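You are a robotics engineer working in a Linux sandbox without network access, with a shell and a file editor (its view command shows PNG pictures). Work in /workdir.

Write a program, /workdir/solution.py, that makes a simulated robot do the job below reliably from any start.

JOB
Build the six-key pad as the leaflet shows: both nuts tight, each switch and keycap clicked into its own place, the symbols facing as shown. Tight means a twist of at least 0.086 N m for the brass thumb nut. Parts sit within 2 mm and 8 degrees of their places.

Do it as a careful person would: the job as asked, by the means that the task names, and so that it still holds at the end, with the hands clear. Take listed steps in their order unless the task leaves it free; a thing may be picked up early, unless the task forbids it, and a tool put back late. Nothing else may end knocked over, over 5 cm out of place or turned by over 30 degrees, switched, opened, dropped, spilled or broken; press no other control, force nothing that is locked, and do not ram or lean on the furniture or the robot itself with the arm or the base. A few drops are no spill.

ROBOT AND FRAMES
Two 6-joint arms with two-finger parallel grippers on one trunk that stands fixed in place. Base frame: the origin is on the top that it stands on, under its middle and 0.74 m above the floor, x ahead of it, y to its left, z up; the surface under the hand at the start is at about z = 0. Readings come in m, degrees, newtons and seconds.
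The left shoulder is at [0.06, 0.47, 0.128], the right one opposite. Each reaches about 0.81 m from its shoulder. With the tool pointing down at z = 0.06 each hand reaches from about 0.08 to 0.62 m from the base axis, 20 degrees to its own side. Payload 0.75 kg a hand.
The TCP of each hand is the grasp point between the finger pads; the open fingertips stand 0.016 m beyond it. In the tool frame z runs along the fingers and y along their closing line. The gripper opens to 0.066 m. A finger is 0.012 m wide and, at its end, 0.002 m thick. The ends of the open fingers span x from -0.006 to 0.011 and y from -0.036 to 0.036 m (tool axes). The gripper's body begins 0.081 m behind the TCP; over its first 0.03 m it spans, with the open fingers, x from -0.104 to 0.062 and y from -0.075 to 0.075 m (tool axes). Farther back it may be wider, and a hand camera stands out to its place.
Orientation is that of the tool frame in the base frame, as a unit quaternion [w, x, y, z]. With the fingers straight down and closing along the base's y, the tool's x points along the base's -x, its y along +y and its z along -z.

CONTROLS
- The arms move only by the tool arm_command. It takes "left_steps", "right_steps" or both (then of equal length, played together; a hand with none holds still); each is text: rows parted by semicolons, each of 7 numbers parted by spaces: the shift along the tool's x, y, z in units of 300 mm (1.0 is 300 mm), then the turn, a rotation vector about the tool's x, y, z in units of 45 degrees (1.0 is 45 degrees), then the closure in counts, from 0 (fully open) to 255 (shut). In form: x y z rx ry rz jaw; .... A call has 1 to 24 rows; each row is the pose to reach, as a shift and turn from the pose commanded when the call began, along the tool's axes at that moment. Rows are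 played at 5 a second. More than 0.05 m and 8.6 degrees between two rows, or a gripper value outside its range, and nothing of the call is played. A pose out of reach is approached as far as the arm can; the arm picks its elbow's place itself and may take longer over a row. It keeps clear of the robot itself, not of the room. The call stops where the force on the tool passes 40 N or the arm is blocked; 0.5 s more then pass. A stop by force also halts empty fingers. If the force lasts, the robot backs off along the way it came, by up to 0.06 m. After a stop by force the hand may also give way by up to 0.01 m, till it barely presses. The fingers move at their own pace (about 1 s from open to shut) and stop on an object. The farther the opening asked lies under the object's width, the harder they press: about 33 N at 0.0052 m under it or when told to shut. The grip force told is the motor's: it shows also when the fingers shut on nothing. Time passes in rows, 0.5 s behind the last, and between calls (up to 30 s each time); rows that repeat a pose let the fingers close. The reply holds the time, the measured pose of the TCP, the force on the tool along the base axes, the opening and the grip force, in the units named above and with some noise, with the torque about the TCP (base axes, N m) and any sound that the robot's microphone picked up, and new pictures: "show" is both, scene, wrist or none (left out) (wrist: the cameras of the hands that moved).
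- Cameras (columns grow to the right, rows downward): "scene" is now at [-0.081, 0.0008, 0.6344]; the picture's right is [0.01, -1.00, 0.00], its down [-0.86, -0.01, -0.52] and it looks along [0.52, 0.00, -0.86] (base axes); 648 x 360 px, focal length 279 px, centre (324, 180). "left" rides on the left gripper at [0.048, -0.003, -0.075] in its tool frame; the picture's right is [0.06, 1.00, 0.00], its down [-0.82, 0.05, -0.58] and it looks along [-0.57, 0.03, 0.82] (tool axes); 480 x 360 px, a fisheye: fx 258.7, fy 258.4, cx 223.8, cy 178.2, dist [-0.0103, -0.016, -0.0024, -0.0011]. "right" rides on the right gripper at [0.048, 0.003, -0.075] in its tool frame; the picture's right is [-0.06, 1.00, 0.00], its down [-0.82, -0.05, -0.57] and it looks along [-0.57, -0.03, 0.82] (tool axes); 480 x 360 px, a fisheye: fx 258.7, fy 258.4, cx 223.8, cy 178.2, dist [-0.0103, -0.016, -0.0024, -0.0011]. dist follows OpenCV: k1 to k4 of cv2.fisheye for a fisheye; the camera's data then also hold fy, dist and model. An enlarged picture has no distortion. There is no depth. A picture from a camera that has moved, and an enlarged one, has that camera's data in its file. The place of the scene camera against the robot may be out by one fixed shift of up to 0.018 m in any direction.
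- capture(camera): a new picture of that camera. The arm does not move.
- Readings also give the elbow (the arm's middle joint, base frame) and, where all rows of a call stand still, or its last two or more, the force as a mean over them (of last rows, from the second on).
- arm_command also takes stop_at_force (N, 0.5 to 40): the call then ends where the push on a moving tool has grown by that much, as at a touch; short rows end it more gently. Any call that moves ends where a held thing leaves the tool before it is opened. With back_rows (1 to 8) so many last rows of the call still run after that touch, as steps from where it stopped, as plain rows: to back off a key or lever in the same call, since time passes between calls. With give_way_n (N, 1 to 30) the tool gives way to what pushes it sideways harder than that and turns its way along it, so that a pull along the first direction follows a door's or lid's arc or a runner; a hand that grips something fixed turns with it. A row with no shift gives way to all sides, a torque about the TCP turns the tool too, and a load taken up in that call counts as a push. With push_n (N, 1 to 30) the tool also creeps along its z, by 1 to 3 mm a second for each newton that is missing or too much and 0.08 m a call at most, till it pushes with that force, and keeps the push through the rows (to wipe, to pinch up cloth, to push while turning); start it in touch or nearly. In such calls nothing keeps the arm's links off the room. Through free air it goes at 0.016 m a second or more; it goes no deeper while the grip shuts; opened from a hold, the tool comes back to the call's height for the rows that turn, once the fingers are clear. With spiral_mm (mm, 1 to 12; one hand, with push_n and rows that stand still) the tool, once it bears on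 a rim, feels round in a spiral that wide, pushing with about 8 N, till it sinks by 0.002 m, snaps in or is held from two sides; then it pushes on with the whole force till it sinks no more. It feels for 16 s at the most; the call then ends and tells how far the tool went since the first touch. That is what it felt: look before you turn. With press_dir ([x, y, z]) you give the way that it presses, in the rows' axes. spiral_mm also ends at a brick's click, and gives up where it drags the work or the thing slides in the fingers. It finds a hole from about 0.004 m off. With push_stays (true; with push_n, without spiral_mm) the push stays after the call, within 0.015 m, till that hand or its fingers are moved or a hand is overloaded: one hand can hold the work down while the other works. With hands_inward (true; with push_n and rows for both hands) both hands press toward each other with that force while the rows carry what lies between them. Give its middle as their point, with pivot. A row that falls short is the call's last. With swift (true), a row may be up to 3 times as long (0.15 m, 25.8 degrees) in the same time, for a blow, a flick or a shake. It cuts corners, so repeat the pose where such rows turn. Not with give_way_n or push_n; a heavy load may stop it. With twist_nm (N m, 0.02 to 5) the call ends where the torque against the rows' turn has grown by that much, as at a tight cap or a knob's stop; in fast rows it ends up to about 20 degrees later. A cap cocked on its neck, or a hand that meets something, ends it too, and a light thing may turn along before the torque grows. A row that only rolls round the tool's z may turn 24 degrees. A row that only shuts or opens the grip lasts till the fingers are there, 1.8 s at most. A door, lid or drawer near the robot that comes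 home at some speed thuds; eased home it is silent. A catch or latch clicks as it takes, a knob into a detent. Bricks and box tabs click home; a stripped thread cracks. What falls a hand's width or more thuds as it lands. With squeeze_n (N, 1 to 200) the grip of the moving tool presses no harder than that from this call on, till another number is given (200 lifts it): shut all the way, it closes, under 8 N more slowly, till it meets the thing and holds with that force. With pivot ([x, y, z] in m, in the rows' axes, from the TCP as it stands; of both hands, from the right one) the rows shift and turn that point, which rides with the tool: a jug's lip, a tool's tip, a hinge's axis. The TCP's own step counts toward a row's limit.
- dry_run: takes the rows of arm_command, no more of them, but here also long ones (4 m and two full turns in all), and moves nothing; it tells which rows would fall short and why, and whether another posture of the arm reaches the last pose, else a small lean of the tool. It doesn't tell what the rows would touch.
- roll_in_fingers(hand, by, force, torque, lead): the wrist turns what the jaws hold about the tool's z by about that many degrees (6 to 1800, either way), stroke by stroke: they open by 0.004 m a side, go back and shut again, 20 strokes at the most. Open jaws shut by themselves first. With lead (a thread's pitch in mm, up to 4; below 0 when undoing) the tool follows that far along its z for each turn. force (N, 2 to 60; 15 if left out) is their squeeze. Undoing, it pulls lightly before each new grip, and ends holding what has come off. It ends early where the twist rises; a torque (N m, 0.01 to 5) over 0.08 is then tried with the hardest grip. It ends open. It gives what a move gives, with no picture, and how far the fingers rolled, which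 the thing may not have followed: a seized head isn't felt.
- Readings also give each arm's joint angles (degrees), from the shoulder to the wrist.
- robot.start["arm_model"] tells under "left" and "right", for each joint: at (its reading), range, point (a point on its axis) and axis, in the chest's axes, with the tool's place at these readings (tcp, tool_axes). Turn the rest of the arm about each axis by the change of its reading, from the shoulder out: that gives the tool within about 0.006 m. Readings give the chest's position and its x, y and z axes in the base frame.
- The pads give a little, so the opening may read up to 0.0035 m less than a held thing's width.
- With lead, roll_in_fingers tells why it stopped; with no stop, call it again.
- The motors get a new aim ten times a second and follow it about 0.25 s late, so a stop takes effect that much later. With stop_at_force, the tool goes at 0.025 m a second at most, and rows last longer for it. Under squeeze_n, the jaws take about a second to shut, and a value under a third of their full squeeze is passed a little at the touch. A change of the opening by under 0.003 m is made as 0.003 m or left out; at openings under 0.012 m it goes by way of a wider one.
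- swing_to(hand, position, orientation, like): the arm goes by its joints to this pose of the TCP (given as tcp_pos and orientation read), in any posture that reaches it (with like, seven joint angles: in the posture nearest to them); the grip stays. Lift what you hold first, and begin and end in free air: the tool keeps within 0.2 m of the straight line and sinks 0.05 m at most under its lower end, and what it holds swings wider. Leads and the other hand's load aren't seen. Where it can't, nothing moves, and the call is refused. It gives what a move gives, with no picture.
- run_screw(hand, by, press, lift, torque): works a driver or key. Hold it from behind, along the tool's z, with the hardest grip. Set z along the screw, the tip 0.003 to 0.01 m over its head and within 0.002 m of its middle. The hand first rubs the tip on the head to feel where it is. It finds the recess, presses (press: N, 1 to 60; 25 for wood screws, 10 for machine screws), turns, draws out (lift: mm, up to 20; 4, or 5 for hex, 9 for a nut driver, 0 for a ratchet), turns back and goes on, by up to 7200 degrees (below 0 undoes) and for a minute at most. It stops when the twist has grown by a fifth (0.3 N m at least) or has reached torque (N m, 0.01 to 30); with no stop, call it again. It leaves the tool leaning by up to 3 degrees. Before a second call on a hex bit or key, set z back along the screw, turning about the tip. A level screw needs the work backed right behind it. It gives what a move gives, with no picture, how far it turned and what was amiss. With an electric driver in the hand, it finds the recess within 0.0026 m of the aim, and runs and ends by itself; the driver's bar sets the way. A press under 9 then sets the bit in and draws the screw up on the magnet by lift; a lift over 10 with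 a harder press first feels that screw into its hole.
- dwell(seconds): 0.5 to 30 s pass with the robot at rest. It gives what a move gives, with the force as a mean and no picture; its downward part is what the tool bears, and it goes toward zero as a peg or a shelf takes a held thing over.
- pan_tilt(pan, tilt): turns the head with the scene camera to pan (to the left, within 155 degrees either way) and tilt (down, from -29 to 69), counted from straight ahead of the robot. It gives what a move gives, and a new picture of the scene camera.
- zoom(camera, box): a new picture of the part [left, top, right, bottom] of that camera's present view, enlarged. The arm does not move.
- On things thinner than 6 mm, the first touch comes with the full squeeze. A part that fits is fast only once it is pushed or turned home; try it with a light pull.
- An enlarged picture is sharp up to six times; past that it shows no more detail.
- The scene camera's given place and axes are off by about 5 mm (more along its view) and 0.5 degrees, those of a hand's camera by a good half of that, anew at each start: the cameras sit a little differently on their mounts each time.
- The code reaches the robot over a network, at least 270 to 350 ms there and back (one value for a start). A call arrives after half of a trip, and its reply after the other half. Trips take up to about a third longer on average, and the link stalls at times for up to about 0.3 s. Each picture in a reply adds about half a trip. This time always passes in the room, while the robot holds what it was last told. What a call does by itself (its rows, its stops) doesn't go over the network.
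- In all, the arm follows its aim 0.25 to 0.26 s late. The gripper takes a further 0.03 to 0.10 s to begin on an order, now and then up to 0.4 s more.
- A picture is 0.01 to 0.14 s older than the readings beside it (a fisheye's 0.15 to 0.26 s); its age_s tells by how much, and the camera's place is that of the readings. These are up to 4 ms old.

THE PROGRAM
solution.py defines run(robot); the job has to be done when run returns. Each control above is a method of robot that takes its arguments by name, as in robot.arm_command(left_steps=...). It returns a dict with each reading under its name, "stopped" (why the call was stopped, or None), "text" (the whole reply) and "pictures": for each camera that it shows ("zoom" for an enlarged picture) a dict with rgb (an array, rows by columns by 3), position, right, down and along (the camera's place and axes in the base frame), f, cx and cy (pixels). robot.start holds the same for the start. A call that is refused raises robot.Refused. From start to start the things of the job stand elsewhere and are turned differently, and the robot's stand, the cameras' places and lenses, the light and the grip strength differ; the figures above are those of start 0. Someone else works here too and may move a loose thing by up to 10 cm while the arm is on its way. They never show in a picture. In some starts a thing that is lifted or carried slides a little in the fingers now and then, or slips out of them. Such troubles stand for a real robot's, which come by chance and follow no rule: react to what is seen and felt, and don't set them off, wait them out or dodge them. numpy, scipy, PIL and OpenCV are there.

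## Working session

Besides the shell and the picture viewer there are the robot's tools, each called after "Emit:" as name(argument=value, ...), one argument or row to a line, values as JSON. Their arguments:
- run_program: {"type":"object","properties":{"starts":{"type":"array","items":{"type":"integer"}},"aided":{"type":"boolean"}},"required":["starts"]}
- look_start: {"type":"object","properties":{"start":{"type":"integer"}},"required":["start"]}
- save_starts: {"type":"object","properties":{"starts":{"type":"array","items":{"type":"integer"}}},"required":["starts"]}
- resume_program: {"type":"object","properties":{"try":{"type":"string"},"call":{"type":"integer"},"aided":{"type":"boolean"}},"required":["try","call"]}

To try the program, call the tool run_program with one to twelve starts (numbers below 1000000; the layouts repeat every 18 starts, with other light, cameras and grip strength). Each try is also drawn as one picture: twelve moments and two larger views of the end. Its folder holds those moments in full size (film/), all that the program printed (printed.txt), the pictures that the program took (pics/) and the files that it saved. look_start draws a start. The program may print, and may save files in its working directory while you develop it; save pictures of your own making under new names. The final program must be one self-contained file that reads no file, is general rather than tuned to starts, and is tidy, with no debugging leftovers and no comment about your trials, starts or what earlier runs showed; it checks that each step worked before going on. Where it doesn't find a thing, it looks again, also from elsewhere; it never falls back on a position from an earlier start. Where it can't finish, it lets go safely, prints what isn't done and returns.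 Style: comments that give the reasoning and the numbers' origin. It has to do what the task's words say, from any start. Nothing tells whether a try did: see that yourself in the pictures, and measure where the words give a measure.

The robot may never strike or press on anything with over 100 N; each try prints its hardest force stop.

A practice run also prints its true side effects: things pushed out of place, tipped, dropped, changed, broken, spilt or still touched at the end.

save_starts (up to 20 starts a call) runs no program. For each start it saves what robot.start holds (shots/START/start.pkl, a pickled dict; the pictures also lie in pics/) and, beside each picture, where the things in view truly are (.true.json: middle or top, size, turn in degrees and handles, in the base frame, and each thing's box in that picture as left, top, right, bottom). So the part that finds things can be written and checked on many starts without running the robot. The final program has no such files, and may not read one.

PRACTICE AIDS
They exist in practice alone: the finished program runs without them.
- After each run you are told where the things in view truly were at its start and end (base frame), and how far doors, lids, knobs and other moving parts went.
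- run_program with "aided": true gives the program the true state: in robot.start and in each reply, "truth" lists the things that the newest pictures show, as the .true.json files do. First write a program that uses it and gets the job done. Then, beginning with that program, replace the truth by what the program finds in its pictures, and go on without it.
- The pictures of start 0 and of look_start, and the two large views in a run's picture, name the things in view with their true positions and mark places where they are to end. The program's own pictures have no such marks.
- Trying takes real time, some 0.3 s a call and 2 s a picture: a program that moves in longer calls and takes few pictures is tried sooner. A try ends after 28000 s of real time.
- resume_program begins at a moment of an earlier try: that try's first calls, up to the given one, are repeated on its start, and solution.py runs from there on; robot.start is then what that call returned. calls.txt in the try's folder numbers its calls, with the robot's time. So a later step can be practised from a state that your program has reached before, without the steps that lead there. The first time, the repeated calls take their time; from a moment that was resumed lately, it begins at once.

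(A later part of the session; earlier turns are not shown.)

```bash
cd /workdir; cat src/e_things.py src/i_sight.py
```

```text
from d_arm import *


# ---------------------------------------------------------------- the things of the job

class Trouble(Exception):
    """A step did not work out; the text says what was seen or felt."""


class Thing:
    """Something on the table. `pose` is where it was last seen, and None while it is missing.

    A part has a `seat` in the pad's frame, and looks the same at so many `turns` about its z.
    """

    def __init__(self, name, shape, seat=None, turns=1):
        self.name, self.shape, self.seat, self.turns = name, shape, seat, turns
        self.pose, self.mounted = None, False
        self.fast = False       # it has clicked in, or has been screwed tight

    def lying(self, x, y, yaw, tilted=0.0, level=0.0):
        T = shift(x, y) @ turn("z", yaw) @ turn("y", tilted)
        return shift(z=level - apply(T, self.shape.corners)[:, 2].min()) @ T

    def like(self, T, other):
        """Of the poses that look the same as T, the one nearest to the other."""
        R = T[:3, :3].T @ other[:3, :3]
        yaw = bearing((R[0, 0] + R[1, 1], R[1, 0] - R[0, 1]))
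        return T @ turn("z", yaw - wrap(yaw, 360 / self.turns))

    def facings(self, T):
        """The poses that only a symbol tells from T."""
        return [T]

    def standing(self, T, pad):
        """How far a part at pose T is beside its seat and above it, where that is worst."""
        seat = pad @ self.seat
        moved = apply(inverse(seat) @ self.like(T, seat), self.marks) - self.marks
        return np.linalg.norm(moved[:, :2], axis=1).max(), moved[:, 2].max()

    def sits(self, T, pad, under):
        aside, height = self.standing(T, pad)
        return aside < 1.8 * MM and -2 * MM < height < under

    def by_seat(self, pad):
        """Whether it was last seen on its seat or just over it."""
        return self.pose is not None and distance(self.pose, pad @ self.seat) < self.entry + 4 * MM


# For each kind of part: its `width` (mm) between the jaws, their `squeeze` (N), and the tilts at
# which it can lie (`rests`). Heights count from its seat: it meets its stud, hole or stem at `entry`
# and is lowered freely to `landing`; under `caught` it has gone in, and under `home` it is all the way.

class Board(Thing):
    """The fingertips may pinch it at `places` (x, y, the jaws' turn, width) and at `depths` (mm)."""

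    width, squeeze, rests, home = 32.0, 25, (0.0,), 1.3 * MM
    marks = rect(150, 16, 0) * MM

    def __init__(self, name, shape, bottom, turns, places, depths):
        super().__init__(name, shape, shift(z=bottom * MM), turns)
        self.entry = (STUD_TOP - bottom) * MM
        self.landing, self.caught = self.entry - 5 * MM, self.entry - 2.5 * MM
        self.blank, self.places, self.depths = shape, places, depths


class Piece(Thing):
    """A nut, switch or keycap. `paint` holds points of its faces that bear its colour.

    To seat it, the fingertips reach down to its height `tips`; else they pinch it at its `middle`.
    """

    marks = rect(10, 10, 0) * MM

    def __init__(self, name, shape, seat, turns, colour):
        super().__init__(name, shape, seat, turns)
        self.colour = np.array(colour, float)

    def guesses(self, point, level, tilts):
        """Poses on a level at these tilts, turned every way, with the middle over a point."""
        poses = []
        for tilted in tilts:
            for yaw in range(0, 360 if tilted % 180 else self.repeat, 15):
                T = self.lying(0, 0, yaw, tilted, level)
                poses.append(shift(*(point - apply(T, self.middle))[:2]) @ T)
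        return poses


class Nut(Piece):
    width, squeeze, rests, repeat = 18.0, 30, (0.0, 90.0, 180.0), 1
    entry, landing, caught, home = np.array([STUD_TOP - PLATE_TOP, 3.8, 5.0, 0.8]) * MM
    middle, tips, blank = (0, 0, 7.5 * MM), 4 * MM, nut_shape()
    paint = np.r_[ring(6, NUT_HEIGHT, n=12), ring(9, 8, n=12)] * MM


class Switch(Piece):
    width, squeeze, rests, repeat = 15.0, 25, (101.0, 32.0, 138.0), 90
    entry, landing, caught, home = np.array([4.9, 4.0, 2.3, 1.1]) * MM
    middle, tips, blank = (0, 0, 0.6 * MM), 2.5 * MM, switch_shape()
    paint = np.array([apply(turn("z", a), (7.02, y, 3.9)) for a in range(0, 360, 90) for y in range(-4, 5, 2)]) * MM


class Cap(Piece):
    width, squeeze, rests, repeat = 17.5, 25, (0.0, 96.5, 180.0), 90
    entry, landing, caught, home = np.array([STEM_TOP - HOUSING_TOP, 1.5, 2.5, 1.5]) * MM
    middle, tips, blank = (0, 0, 5.5 * MM), 3 * MM, cap_shape([])
    paint = np.r_[rect(12, 12, CAP_HEIGHT), ring(6.5, CAP_HEIGHT, n=4), ring(8.38, 5.5, n=4)] * MM

    def facings(self, T):
        return [T @ turn("z", yaw) for yaw in range(0, 360 // self.turns, 90)]


# Keys from left to right, as in the leaflet, with their colours where the table's grey is 100.
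SWITCHES = {"red": (104, 33, 31), "yellow": (114, 94, 28), "blue": (32, 51, 94),
            "brown": (67, 41, 31), "green": (31, 79, 47), "purple": (69, 40, 87)}
CAPS = {"white": (147, 141, 136), "teal": (27, 88, 86), "grey": (75, 76, 77),
        "orange": (137, 73, 30), "black": (27, 28, 27), "pink": (146, 98, 114)}
BRASS = (87, 61, 21)


def kit():
    """The parts in the order of the leaflet's steps, each with its seat in the pad's frame."""
    top = PLATE_TOP * MM
    # The board's tab, from x = -60 to -26, is in the jaws' way but can be pinched itself.
    across, tab = [(x, 0, 0, 32) for x in range(-56, 57, 14)], (-43, 27, 90, 34)
    parts = [Board("circuit board", board_shape(), SEAT_Z, 1, across[3:] + [tab], (-2, -1, 0)),
             Board("switch plate", plate_shape(), SEAT_Z + BOARD_THICK, 2, across, (1.2, 2.4))]
    parts += [Nut(side + " thumb nut", Nut.blank, shift(x * MM, 0, top), 360, BRASS)
              for side, x in zip(("left", "right"), STUD_X)]
    parts += [Switch(name + " switch", Switch.blank, shift(x * MM, 0, top), 4, colour)
              for (name, colour), x in zip(SWITCHES.items(), KEY_X)]
    parts += [Cap(name + " keycap", cap_shape(SYMBOLS[name]), shift(x * MM, 0, top + HOUSING_TOP * MM),
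                  {"orange": 4, "black": 2, "pink": 4}.get(name, 1), colour)
              for (name, colour), x in zip(CAPS.items(), KEY_X)]
    return parts


def robot_shape(start):
    """The robot's parts that stand on the table: both arms' feet and the camera's mast."""
    s = Shape().solid(ring(52, 0, n=12), ring(52, 50, n=12)).solid(ring(42, 50, n=12), ring(42, 92, n=12))
    s.solid(ring(21, 92, n=12), ring(24, 400, -70, n=12))
    for side in ("left", "right"):
        x, y, _ = Chain(start, side).points[0] / MM
        s.solid(*(np.r_[rect(204, 90, z, x, y), rect(90, 204, z, x, y)] for z in (0, 20)))
        s.solid(ring(68, 20, x, y, 12), ring(68, 85, x, y, 12))
        s.solid(*(rect(140, 110, z, x - 150, y) for z in (0, 70)))
    return s


class Room:
    """All that is known of the table and the things on it."""

    def __init__(self, start):
        self.robot = Thing("robot", robot_shape(start))
        self.robot.pose = np.eye(4)
        self.leaflet, self.tray = Thing("leaflet", leaflet_shape()), Thing("tray", tray_shape(), turns=2)
        self.stands = [Thing("stand", stand_shape(), turns=2) for _ in range(2)]
        self.base, self.parts = Thing("base", base_shape()), kit()

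    def things(self, *but):
        for part in self.parts:
            if part.mounted and self.base.pose is not None:
                part.pose = self.base.pose @ part.seat
        everything = [self.robot, self.leaflet, self.tray, *self.stands, self.base, *self.parts]
        return [thing for thing in everything if thing.pose is not None and thing not in but]

    def pad(self, base=True, keys=True):
        """The base with what has been mounted on it, as one shape.

        The plate has about 1 mm of play on the studs, so a close look uses the base's edges or those of
        the plate's top and the keys. The layers between would give rows of like-looking edges.
        """
        shape = Shape()
        for part in self.parts:
            if part.mounted:
                shape.add(part.shape, part.seat, edges=keys and not isinstance(part, Nut))
        shape.edges = shape.edges[shape.edges[:, [2, 5]].min(1) > (PLATE_TOP - 0.1) * MM]
        return shape.add(self.base.shape, edges=base)

    def screen(self, point, radius, *but):
        """What may hide something within `radius` of a point."""
        screen = Shape()
        for thing in self.things(*but):
            if thing.shape.clearance(apply(inverse(thing.pose), [point]))[0] < radius + 0.04:
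                screen.add(thing.shape, thing.pose, edges=False)
        return screen

    def clearance(self, points, *but, limit=0.03):
        """How far each point stays from all things but the given ones, up to `limit`."""
        gaps = np.full(len(points), limit)
        for thing in self.things(*but):
            local = apply(inverse(thing.pose), points)
            corners = thing.shape.corners
            close = ((local > corners.min(0) - limit) & (local < corners.max(0) + limit)).all(1)
            if close.any():
                gaps[close] = np.minimum(gaps[close], thing.shape.clearance(local[close]))
        return gaps
from h_plan import *


# ---------------------------------------------------------------- looking closely with a hand's camera

# Shares of a model's edges that a picture confirms: right fits have 0.7 to 1, wrong ones up to 0.5.
GOOD, FAIR = 0.68, 0.52


def vantages(hand, point, turns, aims, margin):
    """For each turn of the hand (yaw, pitch, roll), a free pose from which its camera sees a point.

    Each aim is a distance, and how far ahead of the fingers' direction the point lies (as a sine).
    """
    for yaw, pitch, roll in turns:
        R = turn("z", bearing(point - hand.shoulder) + yaw) @ DOWN @ turn("y", pitch) @ turn("x", roll)
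        for span, ahead in aims:
            goal = shift(*point - apply(R, hand.camera[:3, 3] + span * unit(np.array([-ahead, 0, 0.9])))) @ R
            if hand.joints(goal) is not None and min(hand.clearance([goal], FULL_GAP)) > margin:
                yield goal
                break


def sight_landmark(hand, sightings):
    """Looks at the bare base from all round, and calibrates the arm by what it sees."""
    base, own = hand.room.base, 0
    turns = ((0, 0, 0), (-45, 10, -15), (-100, -10, 15), (-150, 0, 0), (0, -15, 0), (45, -15, 15), (100, 10, -15),
             (150, 0, 10), (20, 20, 0), (-20, 20, 20))
    aims = ((0.18, 0.42), (0.22, 0.42), (0.26, 0.3), (0.26, 0.6), (0.3, 0.8))
    for goal in vantages(hand, apply(base.pose, (0, 0, DECK_Z * MM)), turns, aims, 0.025):
        hand.travel(goal, 0.025)
        picture = hand.look(apply(base.pose, base.shape.corners), 0.03 if own < 3 else 0.015)
        # At first the hand may be off by 12 degrees and some centimetres.
        yaws, heights, reach = (range(-12, 13, 3), (-0.015, 0, 0.015), 0.04) if own < 3 else ((-3, 0, 3), (0,), 0.015)
        guesses = [shift(z=z) @ swivel(base.pose, yaw) for yaw in yaws for z in heights]
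        fit = search_closely(picture, base.shape, guesses, reach, 2.5 * MM, near(0.03, 10),
                             hand.screen(base.pose[:3, 3], 0.1, base), 5)
        if fit.share > FAIR:
            own += 1
            sightings.append(Sighting(hand, hand.q, base, picture, fit))
            calibrate(sightings)
        if own == 8:
            break
    if own < 2:
        raise Trouble(f"the {hand.side} camera does not find the base")


def best_fit(picture, shape, stages, screen):
    """Searches in stages, each of guesses, reach and prior, till a fit is good. None if none is fair."""
    best = None
    for guesses, reach, prior in stages:
        fit = search_closely(picture, shape, guesses, reach, max(0.7 * MM, shape.radius / 80), prior, screen)
        best = fit if best is None or fit.share > best.share + 0.03 else best
        if best.share > GOOD:
            break
    return best if best.share > FAIR and best.count > 50 else None


def read_symbol(picture, part, T, screen):
    """Of the poses that only a symbol tells from T, the one that the picture shows."""
    fits = [refine(picture, part.shape, facing, partial(near(0.3 * MM, 1), facing), (4, 2), screen)
            for facing in part.facings(T)]
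    return max(fits, key=lambda fit: fit.share).pose if len(fits) > 1 else T


def sight_loose(hand, part, reach):
    """Finds a part that lies within `reach` of where it was, though maybe on another side."""
    T = part.pose
    picture = hand.look(apply(T, part.shape.corners), reach + 2 * MM)
    screen = hand.screen(T[:3, 3], part.shape.radius, part)
    if isinstance(part, Board):
        stages = [([shift(z=z * MM) @ swivel(T, yaw) @ turn("x", roll) for z in (-4, 0, 4) for yaw in yaws for roll in rolls],
                   reach, near(5 * MM, 5)) for yaws, rolls in (((-2, 0, 2), (0,)), (range(-8, 9, 2), (-12, 0, 12)))]
    else:
        middle, level = apply(T, part.middle), apply(T, part.shape.corners)[:, 2].min()
        stages = [([swivel(T, yaw) for yaw in (-10, 0, 10)], reach, resting(1.5 * MM, 2)),
                  (part.guesses(middle, level, part.rests), reach + 4 * MM, resting(2 * MM, 3)),
                  (part.guesses(middle, level, range(0, 180, 15)), reach + 4 * MM, near(6 * MM, 15))]
    fit = best_fit(picture, part.blank, stages, screen)
    if fit is None or apply(fit.pose, part.shape.corners)[:, 2].min() < -4 * MM:
        raise Trouble("it is not where it was last seen")
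    part.pose = part.like(read_symbol(picture, part, fit.pose, screen), T)


def sight_held(hand):
    """Finds how the held part sits in the fingers; it can slide, and turn about the closing line."""
    part, T = hand.held, hand.pose @ hand.grasp
    picture = hand.look(apply(T, part.shape.corners), 6 * MM)
    step = 3 if isinstance(part, Board) else 10

    def turned(steps):
        return [hand.pose @ shift(z=-2 * MM) @ turn("y", step * i) @ shift(z=2 * MM) @ hand.grasp for i in steps]

    stages = [(turned((-1, 0, 1)), 3 * MM, near(3 * MM, 8)), (turned(range(-9, 10)), 8 * MM, near(5 * MM, 12))]
    fit = best_fit(picture, part.blank, stages, hand.screen(T[:3, 3], part.shape.radius, part))
    if fit is None:
        raise Trouble("it does not show between the fingers")
    hand.grasp = inverse(hand.pose) @ part.like(fit.pose, T) if isinstance(part, Nut) else inverse(hand.pose) @ fit.pose
    part.pose = hand.pose @ hand.grasp


def pad_screen(hand):
    room = hand.room
    return hand.screen(room.base.pose[:3, 3], 0.12, room.base, *(part for part in room.parts if part.mounted))


def sight_whole(hand):
    """Finds a pad that has moved by some centimetres, in a view that takes in its ends."""
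    base = hand.room.base
    guesses = [shift(x, y) @ swivel(base.pose, yaw)
               for x, y in product((-0.02, 0, 0.02), repeat=2) for yaw in range(-24, 25, 4)]
    fit = search(hand.look_wide(), hand.room.pad(), guesses, 0.012, 1.5 * MM, resting(MM, 0.3), pad_screen(hand), 6)
    if fit.share < FAIR:
        raise Trouble("the pad is not where it was last seen")
    base.pose = flat(fit.pose)


def sight_pad(hand, part):
    """The pad's pose as it shows around a part's seat; the base slides at a touch."""
    room, plated = hand.room, hand.room.parts[1].mounted
    for again in (False, True):
        seat = room.base.pose @ part.seat
        picture = hand.look(apply(seat, part.shape.corners), 35 * MM)
        fit = best_fit(picture, room.pad(base=not plated), [([room.base.pose], 3 * MM, resting(MM, 0.3))], pad_screen(hand))
        # All keys look alike from close by, so after a larger shift this might be the next one.
        if fit is not None and (again or fit.share > 0.8 and distance(fit.pose @ part.seat, seat) < 2.5 * MM):
            break
        if again:
            raise Trouble("the pad does not show around its seat")
        sight_whole(hand)
    if plated and isinstance(part, Nut):        # its stud belongs to the base
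        play = near(np.array([0.6, 0.6, 0.05]) * MM, (0.03, 0.03, 0.4))
        fit = refine(picture, room.pad(keys=False), fit.pose, partial(play, fit.pose), (6, 4, 3, 2), pad_screen(hand))
    room.base.pose = flat(fit.pose)
    return fit.pose


def sight_layers(hand):
    """The move that would bring the plate's holes over those of the circuit board under it."""
    (board, plate), rings = hand.room.parts[:2], rings_shape(KEY_X)
    under = sight_pad(hand, plate) @ board.seat
    picture = hand.look(apply(under, rings.edges[:, :3]), 6 * MM)
    play = near(np.array([3, 3, 0.02]) * MM, (0.02, 0.02, 1))
    fit = best_fit(picture, rings, [([swivel(under, yaw) for yaw in (-0.6, 0, 0.6)], 3.5 * MM, play)],
                   hand.screen(under[:3, 3], 0.06, hand.room.base, board))
    if fit is None:
        raise Trouble("the circuit board does not show through the plate")
    return fit.pose @ inverse(under)


def sight_both(hand):
    """Finds the held part and the pad from one place, so that the camera's errors cancel."""
    sight_held(hand)
    return sight_pad(hand, hand.held)


def sight_seated(hand, part):
    """Finds a part on or just over its seat, and returns the pad's pose as seen from the same place."""
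    part.mounted, part.pose = False, hand.room.base.pose @ part.seat
    pad = sight_pad(hand, part)
    guesses = [shift(z=z) @ pad @ part.seat for z in np.linspace(0, part.entry, 3)]
    picture = hand.look(apply(guesses[1], part.shape.corners), 8 * MM)
    screen = hand.screen(part.pose[:3, 3], part.shape.radius, part)
    fit = best_fit(picture, part.blank, [(guesses[:1], 2 * MM, near(2 * MM, 3)), (guesses, 5 * MM, near(4 * MM, 8))], screen)
    if fit is None:
        raise Trouble("it does not show at its seat")
    part.pose = read_symbol(picture, part, fit.pose, screen)
    return pad
```

```bash
cd /workdir; cat src/j_skills.py src/k_job.py
```

```text
from i_sight import *


# ---------------------------------------------------------------- taking, laying down and mounting parts

TWIST = 0.12            # N m: well over the 0.086 asked for, and under the 0.22 at which the pads slip
NUT_GAP = 26.0          # mm: the open jaws pass round a nut with 4 mm to spare


def pinch(grasp, part):
    """From BACK over a part: looks once more from close by, goes round it and shuts the jaws."""
    hand = grasp.hand
    hand.glide(part.pose @ grasp.tool @ shift(z=-0.014))
    sight_loose(hand, part, 4 * MM)
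    goal = part.pose @ grasp.tool
    hand.glide(goal @ shift(z=-2 * MM), 5 * MM)
    hand.settle(goal, 0.7 * MM, 0.5 * MM)
    if distance(hand.pose, goal) > 2.5 * MM:
        raise Trouble("the fingers do not get round it")
    close_on(hand, part, inverse(grasp.tool), grasp.width)


def close_on(hand, part, grasp, width):
    hand.grip(part.squeeze)
    if not width - 4 < hand.gap < width + 2.5:      # the pads give by up to 3.5 mm
        raise Trouble(f"the jaws shut to {hand.gap:.1f} mm")
    hand.held, hand.grasp = part, grasp


def let_go(hand, gap):
    """Eases off any push, and opens."""
    hand.held.pose = hand.pose @ hand.grasp
    hand.glide(hand.pose)
    hand.open(gap)


def put_down(hand, T):
    """Lays the held part down at pose T, from 0.6 mm over the table."""
    part = hand.held
    hand.travel(shift(z=0.02) @ T @ inverse(hand.grasp))
    with suppress(Trouble):     # unseen, it is taken to sit as it did
        sight_held(hand)
    goal = shift(z=0.6 * MM) @ T @ inverse(hand.grasp)
    hand.glide(shift(z=2.5 * MM) @ goal, 5 * MM)
    hand.settle(goal, 3 * MM, 0.6 * MM, apply(hand.grasp, Piece.marks), tries=3)
    part.pose = shift(*apply(hand.pose, hand.grasp[:3, 3])[:2] - T[:2, 3]) @ T
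    hand.open(hand.gap + 10)
    hand.glide(hand.pose @ shift(z=-BACK))


def free_roll(hand, nut, goal):
    """The widest range of the hand's spin at a pose in which its bracket meets nothing."""
    q = hand.joints(goal)
    widest = run = []
    for spin in range(-165, 166, 10) if q is not None else ():
        free = hand.clearance([hand.chain.tool(np.r_[q[:5], spin * hand.sense])], NUT_GAP, nut)[0] > 1.5 * MM
        run = run + [spin] if free else []
        widest = max(widest, run, key=len)
    if len(widest) < 8:
        raise Trouble("there is no room to turn it")
    return widest[0], widest[-1], q[5] * hand.sense


def insert(hand, seat):
    """Brings the held part over a seat (in the pad's frame), and lowers it till it has gone in."""
    part, pad = hand.held, hand.room.base.pose

    def over(height):
        return shift(z=height) @ pad @ seat @ inverse(hand.grasp)

    if isinstance(part, Nut):       # the first stroke is to be a whole one
        first, _, spin = free_roll(hand, part, over(0))
        seat = seat @ turn("z", spin - first)
    hand.travel(over(part.entry + 0.012))
    pad = sight_both(hand)
    for _ in range(5):
        hand.anchor()
        hand.glide(over(part.entry + 4 * MM), 4 * MM)
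        pad = sight_both(hand)
        hand.settle(over(part.entry + 1.2 * MM), 0.33 * MM, 0.6 * MM, apply(hand.grasp, part.marks), tries=10)
        hand.glide(over(part.landing), MM)
        if isinstance(part, Piece):
            hand.press(over(part.landing), 3, 6, 6)
        pad = sight_both(hand)
        if isinstance(part, Switch) and not is_in(hand, pad) and part.standing(part.pose, pad)[1] < part.landing:
            # Its hole leaves 0.15 mm a side, which is finer than the arm: it feels its way in.
            hand.hold(2, may_stop=True, push_n=18, spiral_mm=2)
            pad = sight_both(hand)
        if is_in(hand, pad):
            return pad
    raise Trouble("it does not go in")


def clicked(hand):
    return "snap" in hand.heard or "click" in hand.heard


def is_in(hand, pad):
    return clicked(hand) or hand.held.sits(hand.held.pose, pad, hand.held.caught)


def lower_board(hand, pad):
    """Lowers the held board along the studs, to where it can be let go."""
    board = hand.held
    height = release_height(board, inverse(hand.grasp), hand.gap) + 0.6 * MM
    goal = shift(z=height) @ board.like(pad @ board.seat, board.pose) @ inverse(hand.grasp)
    hand.glide(shift(z=MM) @ goal, 2 * MM)
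    hand.settle(goal, 0.45 * MM, 0.5 * MM, apply(hand.grasp, board.marks), tries=5)


def line_up(grasp, plate):
    """From BACK over the loose plate: shifts it till its holes lie over those of the circuit board.

    Each board has play on the studs, but a switch has to pass through both: its pin has 0.35 mm
    to spare in the one and its body 0.15 mm in the other.
    """
    hand, keys = grasp.hand, rect(95, 0, 0) * MM
    for spare in (0.4, 0.45, 0.55, 0.7):
        move, holes = sight_layers(hand), apply(plate.pose, keys)
        if np.linalg.norm(apply(move, holes) - holes, axis=1).max() < spare * MM:
            return
        pinch(grasp, plate)
        goal = shift(z=0.8 * MM) @ sight_layers(hand) @ hand.pose
        hand.glide(shift(z=0.8 * MM) @ hand.pose)
        hand.settle(goal, 0.3 * MM, 0.4 * MM, apply(hand.grasp, keys), tries=10)
        hand.open(grasp.opening)
        hand.lift(0.025)


def click_home(hand):
    """Presses harder and harder till it clicks; the robot itself stops at 40 N."""
    start = hand.pose
    for force in range(10, 39, 4):
        # The part slides in the fingers, so each push counts from the height that has been reached.
        sunk = start[2, 3] - hand.pose[2, 3]
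        if clicked(hand) or sunk > 6 * MM or hand.press(shift(z=-sunk) @ start, force - 2, force, force, may_stop=True):
            break
    return clicked(hand)


def stroke(hand, degrees, step, twist):
    """Turns the held nut by up to so many degrees; tells whether the twist ended that."""
    # Pressed down, the base stays put; left free, it turns along at about 0.08 N m.
    hand.press(hand.pose, 6, 12, 12)
    calls = int(np.ceil(degrees / 110))
    for _ in range(calls):
        stopped = hand.roll(degrees / calls, step, twist_nm=twist, may_stop=True)
        if stopped and "torque" not in stopped:
            raise Trouble(stopped)
        if stopped:
            return True
    return False


def regrip(hand, spin, aside):
    """Lets the nut go, turns back to `spin` and takes it again, `aside` of the pads' middle. Returns its height."""
    nut = hand.held
    let_go(hand, NUT_GAP)
    hand.anchor()
    hand.roll(spin - hand.spin)
    pad = sight_seated(hand, nut)
    if not nut.sits(nut.pose, pad, nut.caught):
        raise Trouble("it has come off its stud")
    nut.pose = shift(*nut.pose[:3, 3]) @ turn("z", bearing(-hand.pose[:3, 0]))
    tool = shift(aside, 0, nut.tips) @ DOWN
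    if distance(hand.pose, nut.pose @ tool) > 8 * MM:
        raise Trouble("the pad has slid away")
    hand.settle(nut.pose @ tool, 0.55 * MM, 0.8 * MM)
    close_on(hand, nut, inverse(tool), nut.width)
    return nut.standing(nut.pose, pad)[1]


def tighten(hand, pad, until):
    """Runs the held nut down, some seven turns, till it is under the height `until` or else tight.

    For the long strokes it has to sit on the wrist's axis, near the pads' rear edge, where a hard
    twist would squeeze it out. So these end at half the twist, and a short one from the pads'
    middle finishes it. A stop comes a quarter of a second late, hence the slow rows near the end.
    """
    nut = hand.held
    first, last, _ = free_roll(hand, nut, hand.pose)
    height, finishing = nut.standing(nut.pose, pad)[1], 0
    for _ in range(40):
        if height < until:
            return False
        if finishing:
            finishing -= 1
            if stroke(hand, 45, 2, TWIST) and height < nut.home:
                return True
        elif stroke(hand, last - hand.spin, 5 if height < 1.3 * MM else 15, TWIST / 2) and height < 1.3 * MM:
            finishing = 3
        height = regrip(hand, first, 0 if finishing else -TIPS[0, 3])
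    raise Trouble("it does not get tight")


def fasten(hand, pad, loosely):
    """Drives home the held part that has gone in, and lets it go. A nut may be left `loosely`, 2 mm up."""
    part = hand.held
    if isinstance(part, Board):
        lower_board(hand, pad)
    elif isinstance(part, Nut):
        part.fast = tighten(hand, pad, 2.6 * MM if loosely else -np.inf)
    else:
        part.fast = click_home(hand)
    let_go(hand, hand.gap + 9)
    hand.lift(0.025)


def is_home(part, pad):
    """A board only has to lie in its place; a piece has to be fast there, too."""
    if isinstance(part, Board):
        return part.sits(part.pose, pad, part.home)
    return part.fast and distance(part.pose, pad @ part.seat) < 2.5 * MM
from j_skills import *


# ---------------------------------------------------------------- the job

TRIES = 7       # so often a part may go wrong before the job is given up
LEANS = [(yaw, pitch, 0) for pitch in (-15, 0, 20) for yaw in (0, -40, 40, -90, 90, -140, 140)]


class Job:
    def __init__(self, robot):
        self.robot, self.room, self.head = robot, Room(robot.start), Head(robot)
        self.hands = [Hand(robot, side, self.room) for side in ("left", "right")]
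        self.lay = 0.0      # the tilt at which the part in hand lay
        self.line_ups = 3   # tries that are left to line the boards up

    def park(self, but=None):
        for hand in self.hands:
            if hand is not but:
                hand.park()

    def go(self, hand, goal, opening):
        """Only one hand is over the work at a time."""
        self.park(but=hand)
        hand.opening = opening
        hand.travel(goal)

    def go_and_see(self, point, span):
        """Takes the nearer hand to where its camera sees a point from `span` away, or a little farther."""
        for hand in sorted(self.hands, key=lambda hand: np.linalg.norm(hand.shoulder - point)):
            for goal in vantages(hand, point, LEANS, ((span, 0.65), (span + 0.04, 0.65)), 0.012):
                self.go(hand, goal, FULL_GAP)
                return hand
        raise Trouble("no hand gets to see the place")

    # ---- finding things

    def prepare(self):
        """Calibrates the cameras and arms on the base, and finds all things."""
        for pan, tilt_down in ((0, 62), (8, 58), (-8, 58)):
            try:
                self.robot.pan_tilt(pan=pan, tilt=tilt_down)
                self.park()
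                sightings = find_landmarks(self.head.view(), self.room, self.head)
                for hand in self.hands:
                    hand.find_fingers()
                    sight_landmark(hand, sightings)
                    hand.park()
                landmark = self.room.base.pose
                self.survey(tumbled=False)
                base = self.room.base.pose
                if base is None or distance(base, landmark) > 2 * MM or angle(base, landmark) > 1:
                    raise Trouble("the base was moved while the arms were calibrated on it")
                self.room.base.pose = landmark
                return
            except Trouble as trouble:
                print(f"Looking again: {trouble}.")
                for part in self.room.parts:
                    part.pose = None
        raise Trouble("the cameras do not show the work")

    def survey(self, tumbled=True):
        """With the arms out of the way, checks where everything is."""
        self.park()
        room, view = self.room, self.head.view()
        find_leaflet(view, room)
        pad = room.base.pose
        riders = [] if pad is None else [part for part in room.parts if part.by_seat(pad)]
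        if pad is not None:
            room.base.pose = find_again(view, room, room.base)
        if room.base.pose is None:
            room.base.pose = find_flat(view, room, room.base, room.pad())
        for part in riders:
            part.pose = None if room.base.pose is None else room.base.pose @ inverse(pad) @ part.pose
        for thing in room.things(room.robot, room.leaflet, room.base):
            if not thing.mounted:
                thing.pose = find_again(view, room, thing)
        find_missing(view, room, tumbled)

    def hunt(self, thing):
        """Looks for a missing thing with the scene camera, and with the hands' at its seat and all over the table."""
        self.survey()
        if thing.pose is None and thing in self.room.parts and self.room.base.pose is not None:
            try:
                sight_seated(self.go_and_see(apply(self.room.base.pose, thing.seat[:3, 3]), 0.13), thing)
            except Trouble:
                thing.pose = None
        places = [(x, y * side, 0) for side in (1, -1) for x, y in
                  ((0.2, 0.08), (0.38, 0.08), (0.38, 0.26), (0.5, 0.3), (0.38, 0.44), (0.2, 0.26), (0.03, 0.26), (0.03, 0.09))]
        for place in np.array(places):
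            if thing.pose is not None:
                return
            with suppress(Trouble):
                hand = self.go_and_see(place, 0.24)
                view = top_view(hand.look([place], 0.15))
                fingers = Thing("fingers", finger_screen(hand.gap))
                fingers.pose = hand.pose
                view.blind = cover(view, [fingers], 4)
                find_missing(view, self.room, tumbled=True)
        if thing.pose is None:
            raise Trouble(f"no camera shows the {thing.name}")

    # ---- building

    def approach(self, part):
        """Chooses a grasp and brings its hand over the part; the close look may change the choice."""
        there = None
        for _ in range(3):
            grasp = choose_grasp(self.hands, part)
            if grasp is None and there is not None:
                break
            if grasp is None:       # the scene camera's millimetres may be all that is missing
                there = self.go_and_see(part.pose[:3, 3], 0.15)
            else:
                goal = part.pose @ grasp.tool @ shift(z=-BACK)
                if there is grasp.hand and distance(there.pose, goal) < 0.018 and angle(there.pose, goal) < 15:
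                    there.opening = grasp.opening
                    return grasp
                there = grasp.hand
                self.go(there, goal, grasp.opening)
            sight_loose(there, part, 0.01)
        if grasp is None:
            raise Trouble("neither hand can get at it")
        return grasp

    def lay_down(self, hand, roll=False):
        """Puts the held part on the table, as it lay before or rolled one step nearer to upright."""
        part, tilted = hand.held, self.lay
        rest = next_rest(part, tilted) if roll else min(part.rests, key=lambda rest: abs(rest - tilted))
        put_down(hand, choose_spot(self.hands, hand, rest))

    def advance(self, part):
        """Takes a part one step on: to a better place, nearer to upright, or home."""
        for thing in (self.room.base, part):
            if thing.pose is None:
                self.hunt(thing)
        grasp, pad = self.approach(part), self.room.base.pose
        hand, begun = grasp.hand, False
        hand.heard, self.lay = "", tilt(part.pose)
        if part.by_seat(pad):       # an earlier step has left it there
            pad = sight_pad(hand, part)
            part.mounted = is_home(part, pad)
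            if part.mounted:
                return
            begun = isinstance(part, Piece) and grasp.purpose == "seat" and part.sits(part.pose, pad, part.caught)
        part.fast = False
        pinch(grasp, part)
        if not begun:
            hand.lift(0.025)
            sight_held(hand)
            seat = choose_seat(hand, part, inverse(hand.grasp), hand.gap)[1] if grasp.purpose == "seat" else None
            if seat is None:
                return self.lay_down(hand, grasp.purpose == "roll")
            pad = insert(hand, seat)
        loosely = isinstance(part, Nut) and self.line_ups > 0
        fasten(hand, pad, loosely)
        part.mounted = is_home(part, sight_seated(hand, part))
        if loosely:
            self.line_up()
        elif not part.mounted:
            raise Trouble("it is not home")

    def line_up(self):
        """Starting a nut jolts the loose boards, so they are lined up after that and before it clamps them."""
        self.line_ups -= 1
        plate = self.room.parts[1]
        grasp = best_grasp(self.hands, plate, self.room.base.pose @ plate.seat, "move")
        if grasp is not None:
            self.go(grasp.hand, self.room.base.pose @ plate.seat @ grasp.tool @ shift(z=-BACK), grasp.opening)
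            line_up(grasp, plate)
        self.line_ups = 0

    def free_hands(self):
        """After a mishap: lays down what a hand still holds, and backs the fingers out."""
        for hand in self.hands:
            part = hand.held
            if part is not None and hand.gap > 8:
                part.pose = hand.pose @ hand.grasp
                # What is on its stud or has clicked in would take the pad along.
                if not (part.mounted or distance(part.pose, self.room.base.pose @ part.seat) < part.caught + MM):
                    with suppress(Trouble):
                        hand.lift(0.025)
                        self.lay_down(hand)
                if hand.held is not None:
                    with suppress(Trouble):
                        hand.glide(shift(z=-hand.pose[2, 3]) @ hand.pose, 5 * MM, stop_at_force=8, may_stop=True)
            if hand.pose[2, 3] < 0.06 or hand.held is not None:
                hand.open(hand.gap + 8)
                with suppress(Trouble):
                    hand.lift(0.03)

    def look_over(self):
        """Checks the mounted parts that no other covers; one that has left its place is to be fitted again."""
        parts, pad = self.room.parts, self.room.base.pose
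        covers = parts[1:3] + [None] * 2 + parts[10:] + [None] * 6
        shown = [part for part, above in zip(parts, covers) if part.mounted and not (above and above.by_seat(pad))]
        if shown:
            hand = self.go_and_see(apply(pad, (0, 0, 0.03)), 0.15)
        for part in shown:
            with suppress(Trouble):
                part.mounted = is_home(part, sight_seated(hand, part))

    def build(self, parts):
        """Fits the parts in their order, till a look over the whole pad finds all of them home."""
        mishaps, steps = Counter(), Counter()
        while not all(part.mounted for part in parts):
            part = next(part for part in parts if not part.mounted)
            steps[part] += 1
            if mishaps[part] >= TRIES or steps[part] > 3 * TRIES:
                raise Trouble(f"the {part.name} cannot be fitted")
            try:
                self.advance(part)
                if all(part.mounted for part in parts):
                    self.look_over()
            except (Trouble, self.robot.Refused) as trouble:
                print(f"The {part.name}: {trouble}.")
                mishaps[part] += 1
                self.free_hands()
                with suppress(Trouble):
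                    self.survey()
                    if mishaps[part] % 2 == 0 and self.room.base.pose is not None:
                        self.look_over()


def run(robot):
    job = Job(robot)
    try:
        job.prepare()
        job.build(job.room.parts)
    except (Trouble, robot.Refused) as trouble:
        print(f"Giving up: {trouble}.")
    job.free_hands()
    with suppress(Trouble):
        job.park()
    undone = [part.name for part in job.room.parts if not part.mounted]
    print("Not fitted: " + ", ".join(undone) + "." if undone else "The pad is built.")
```

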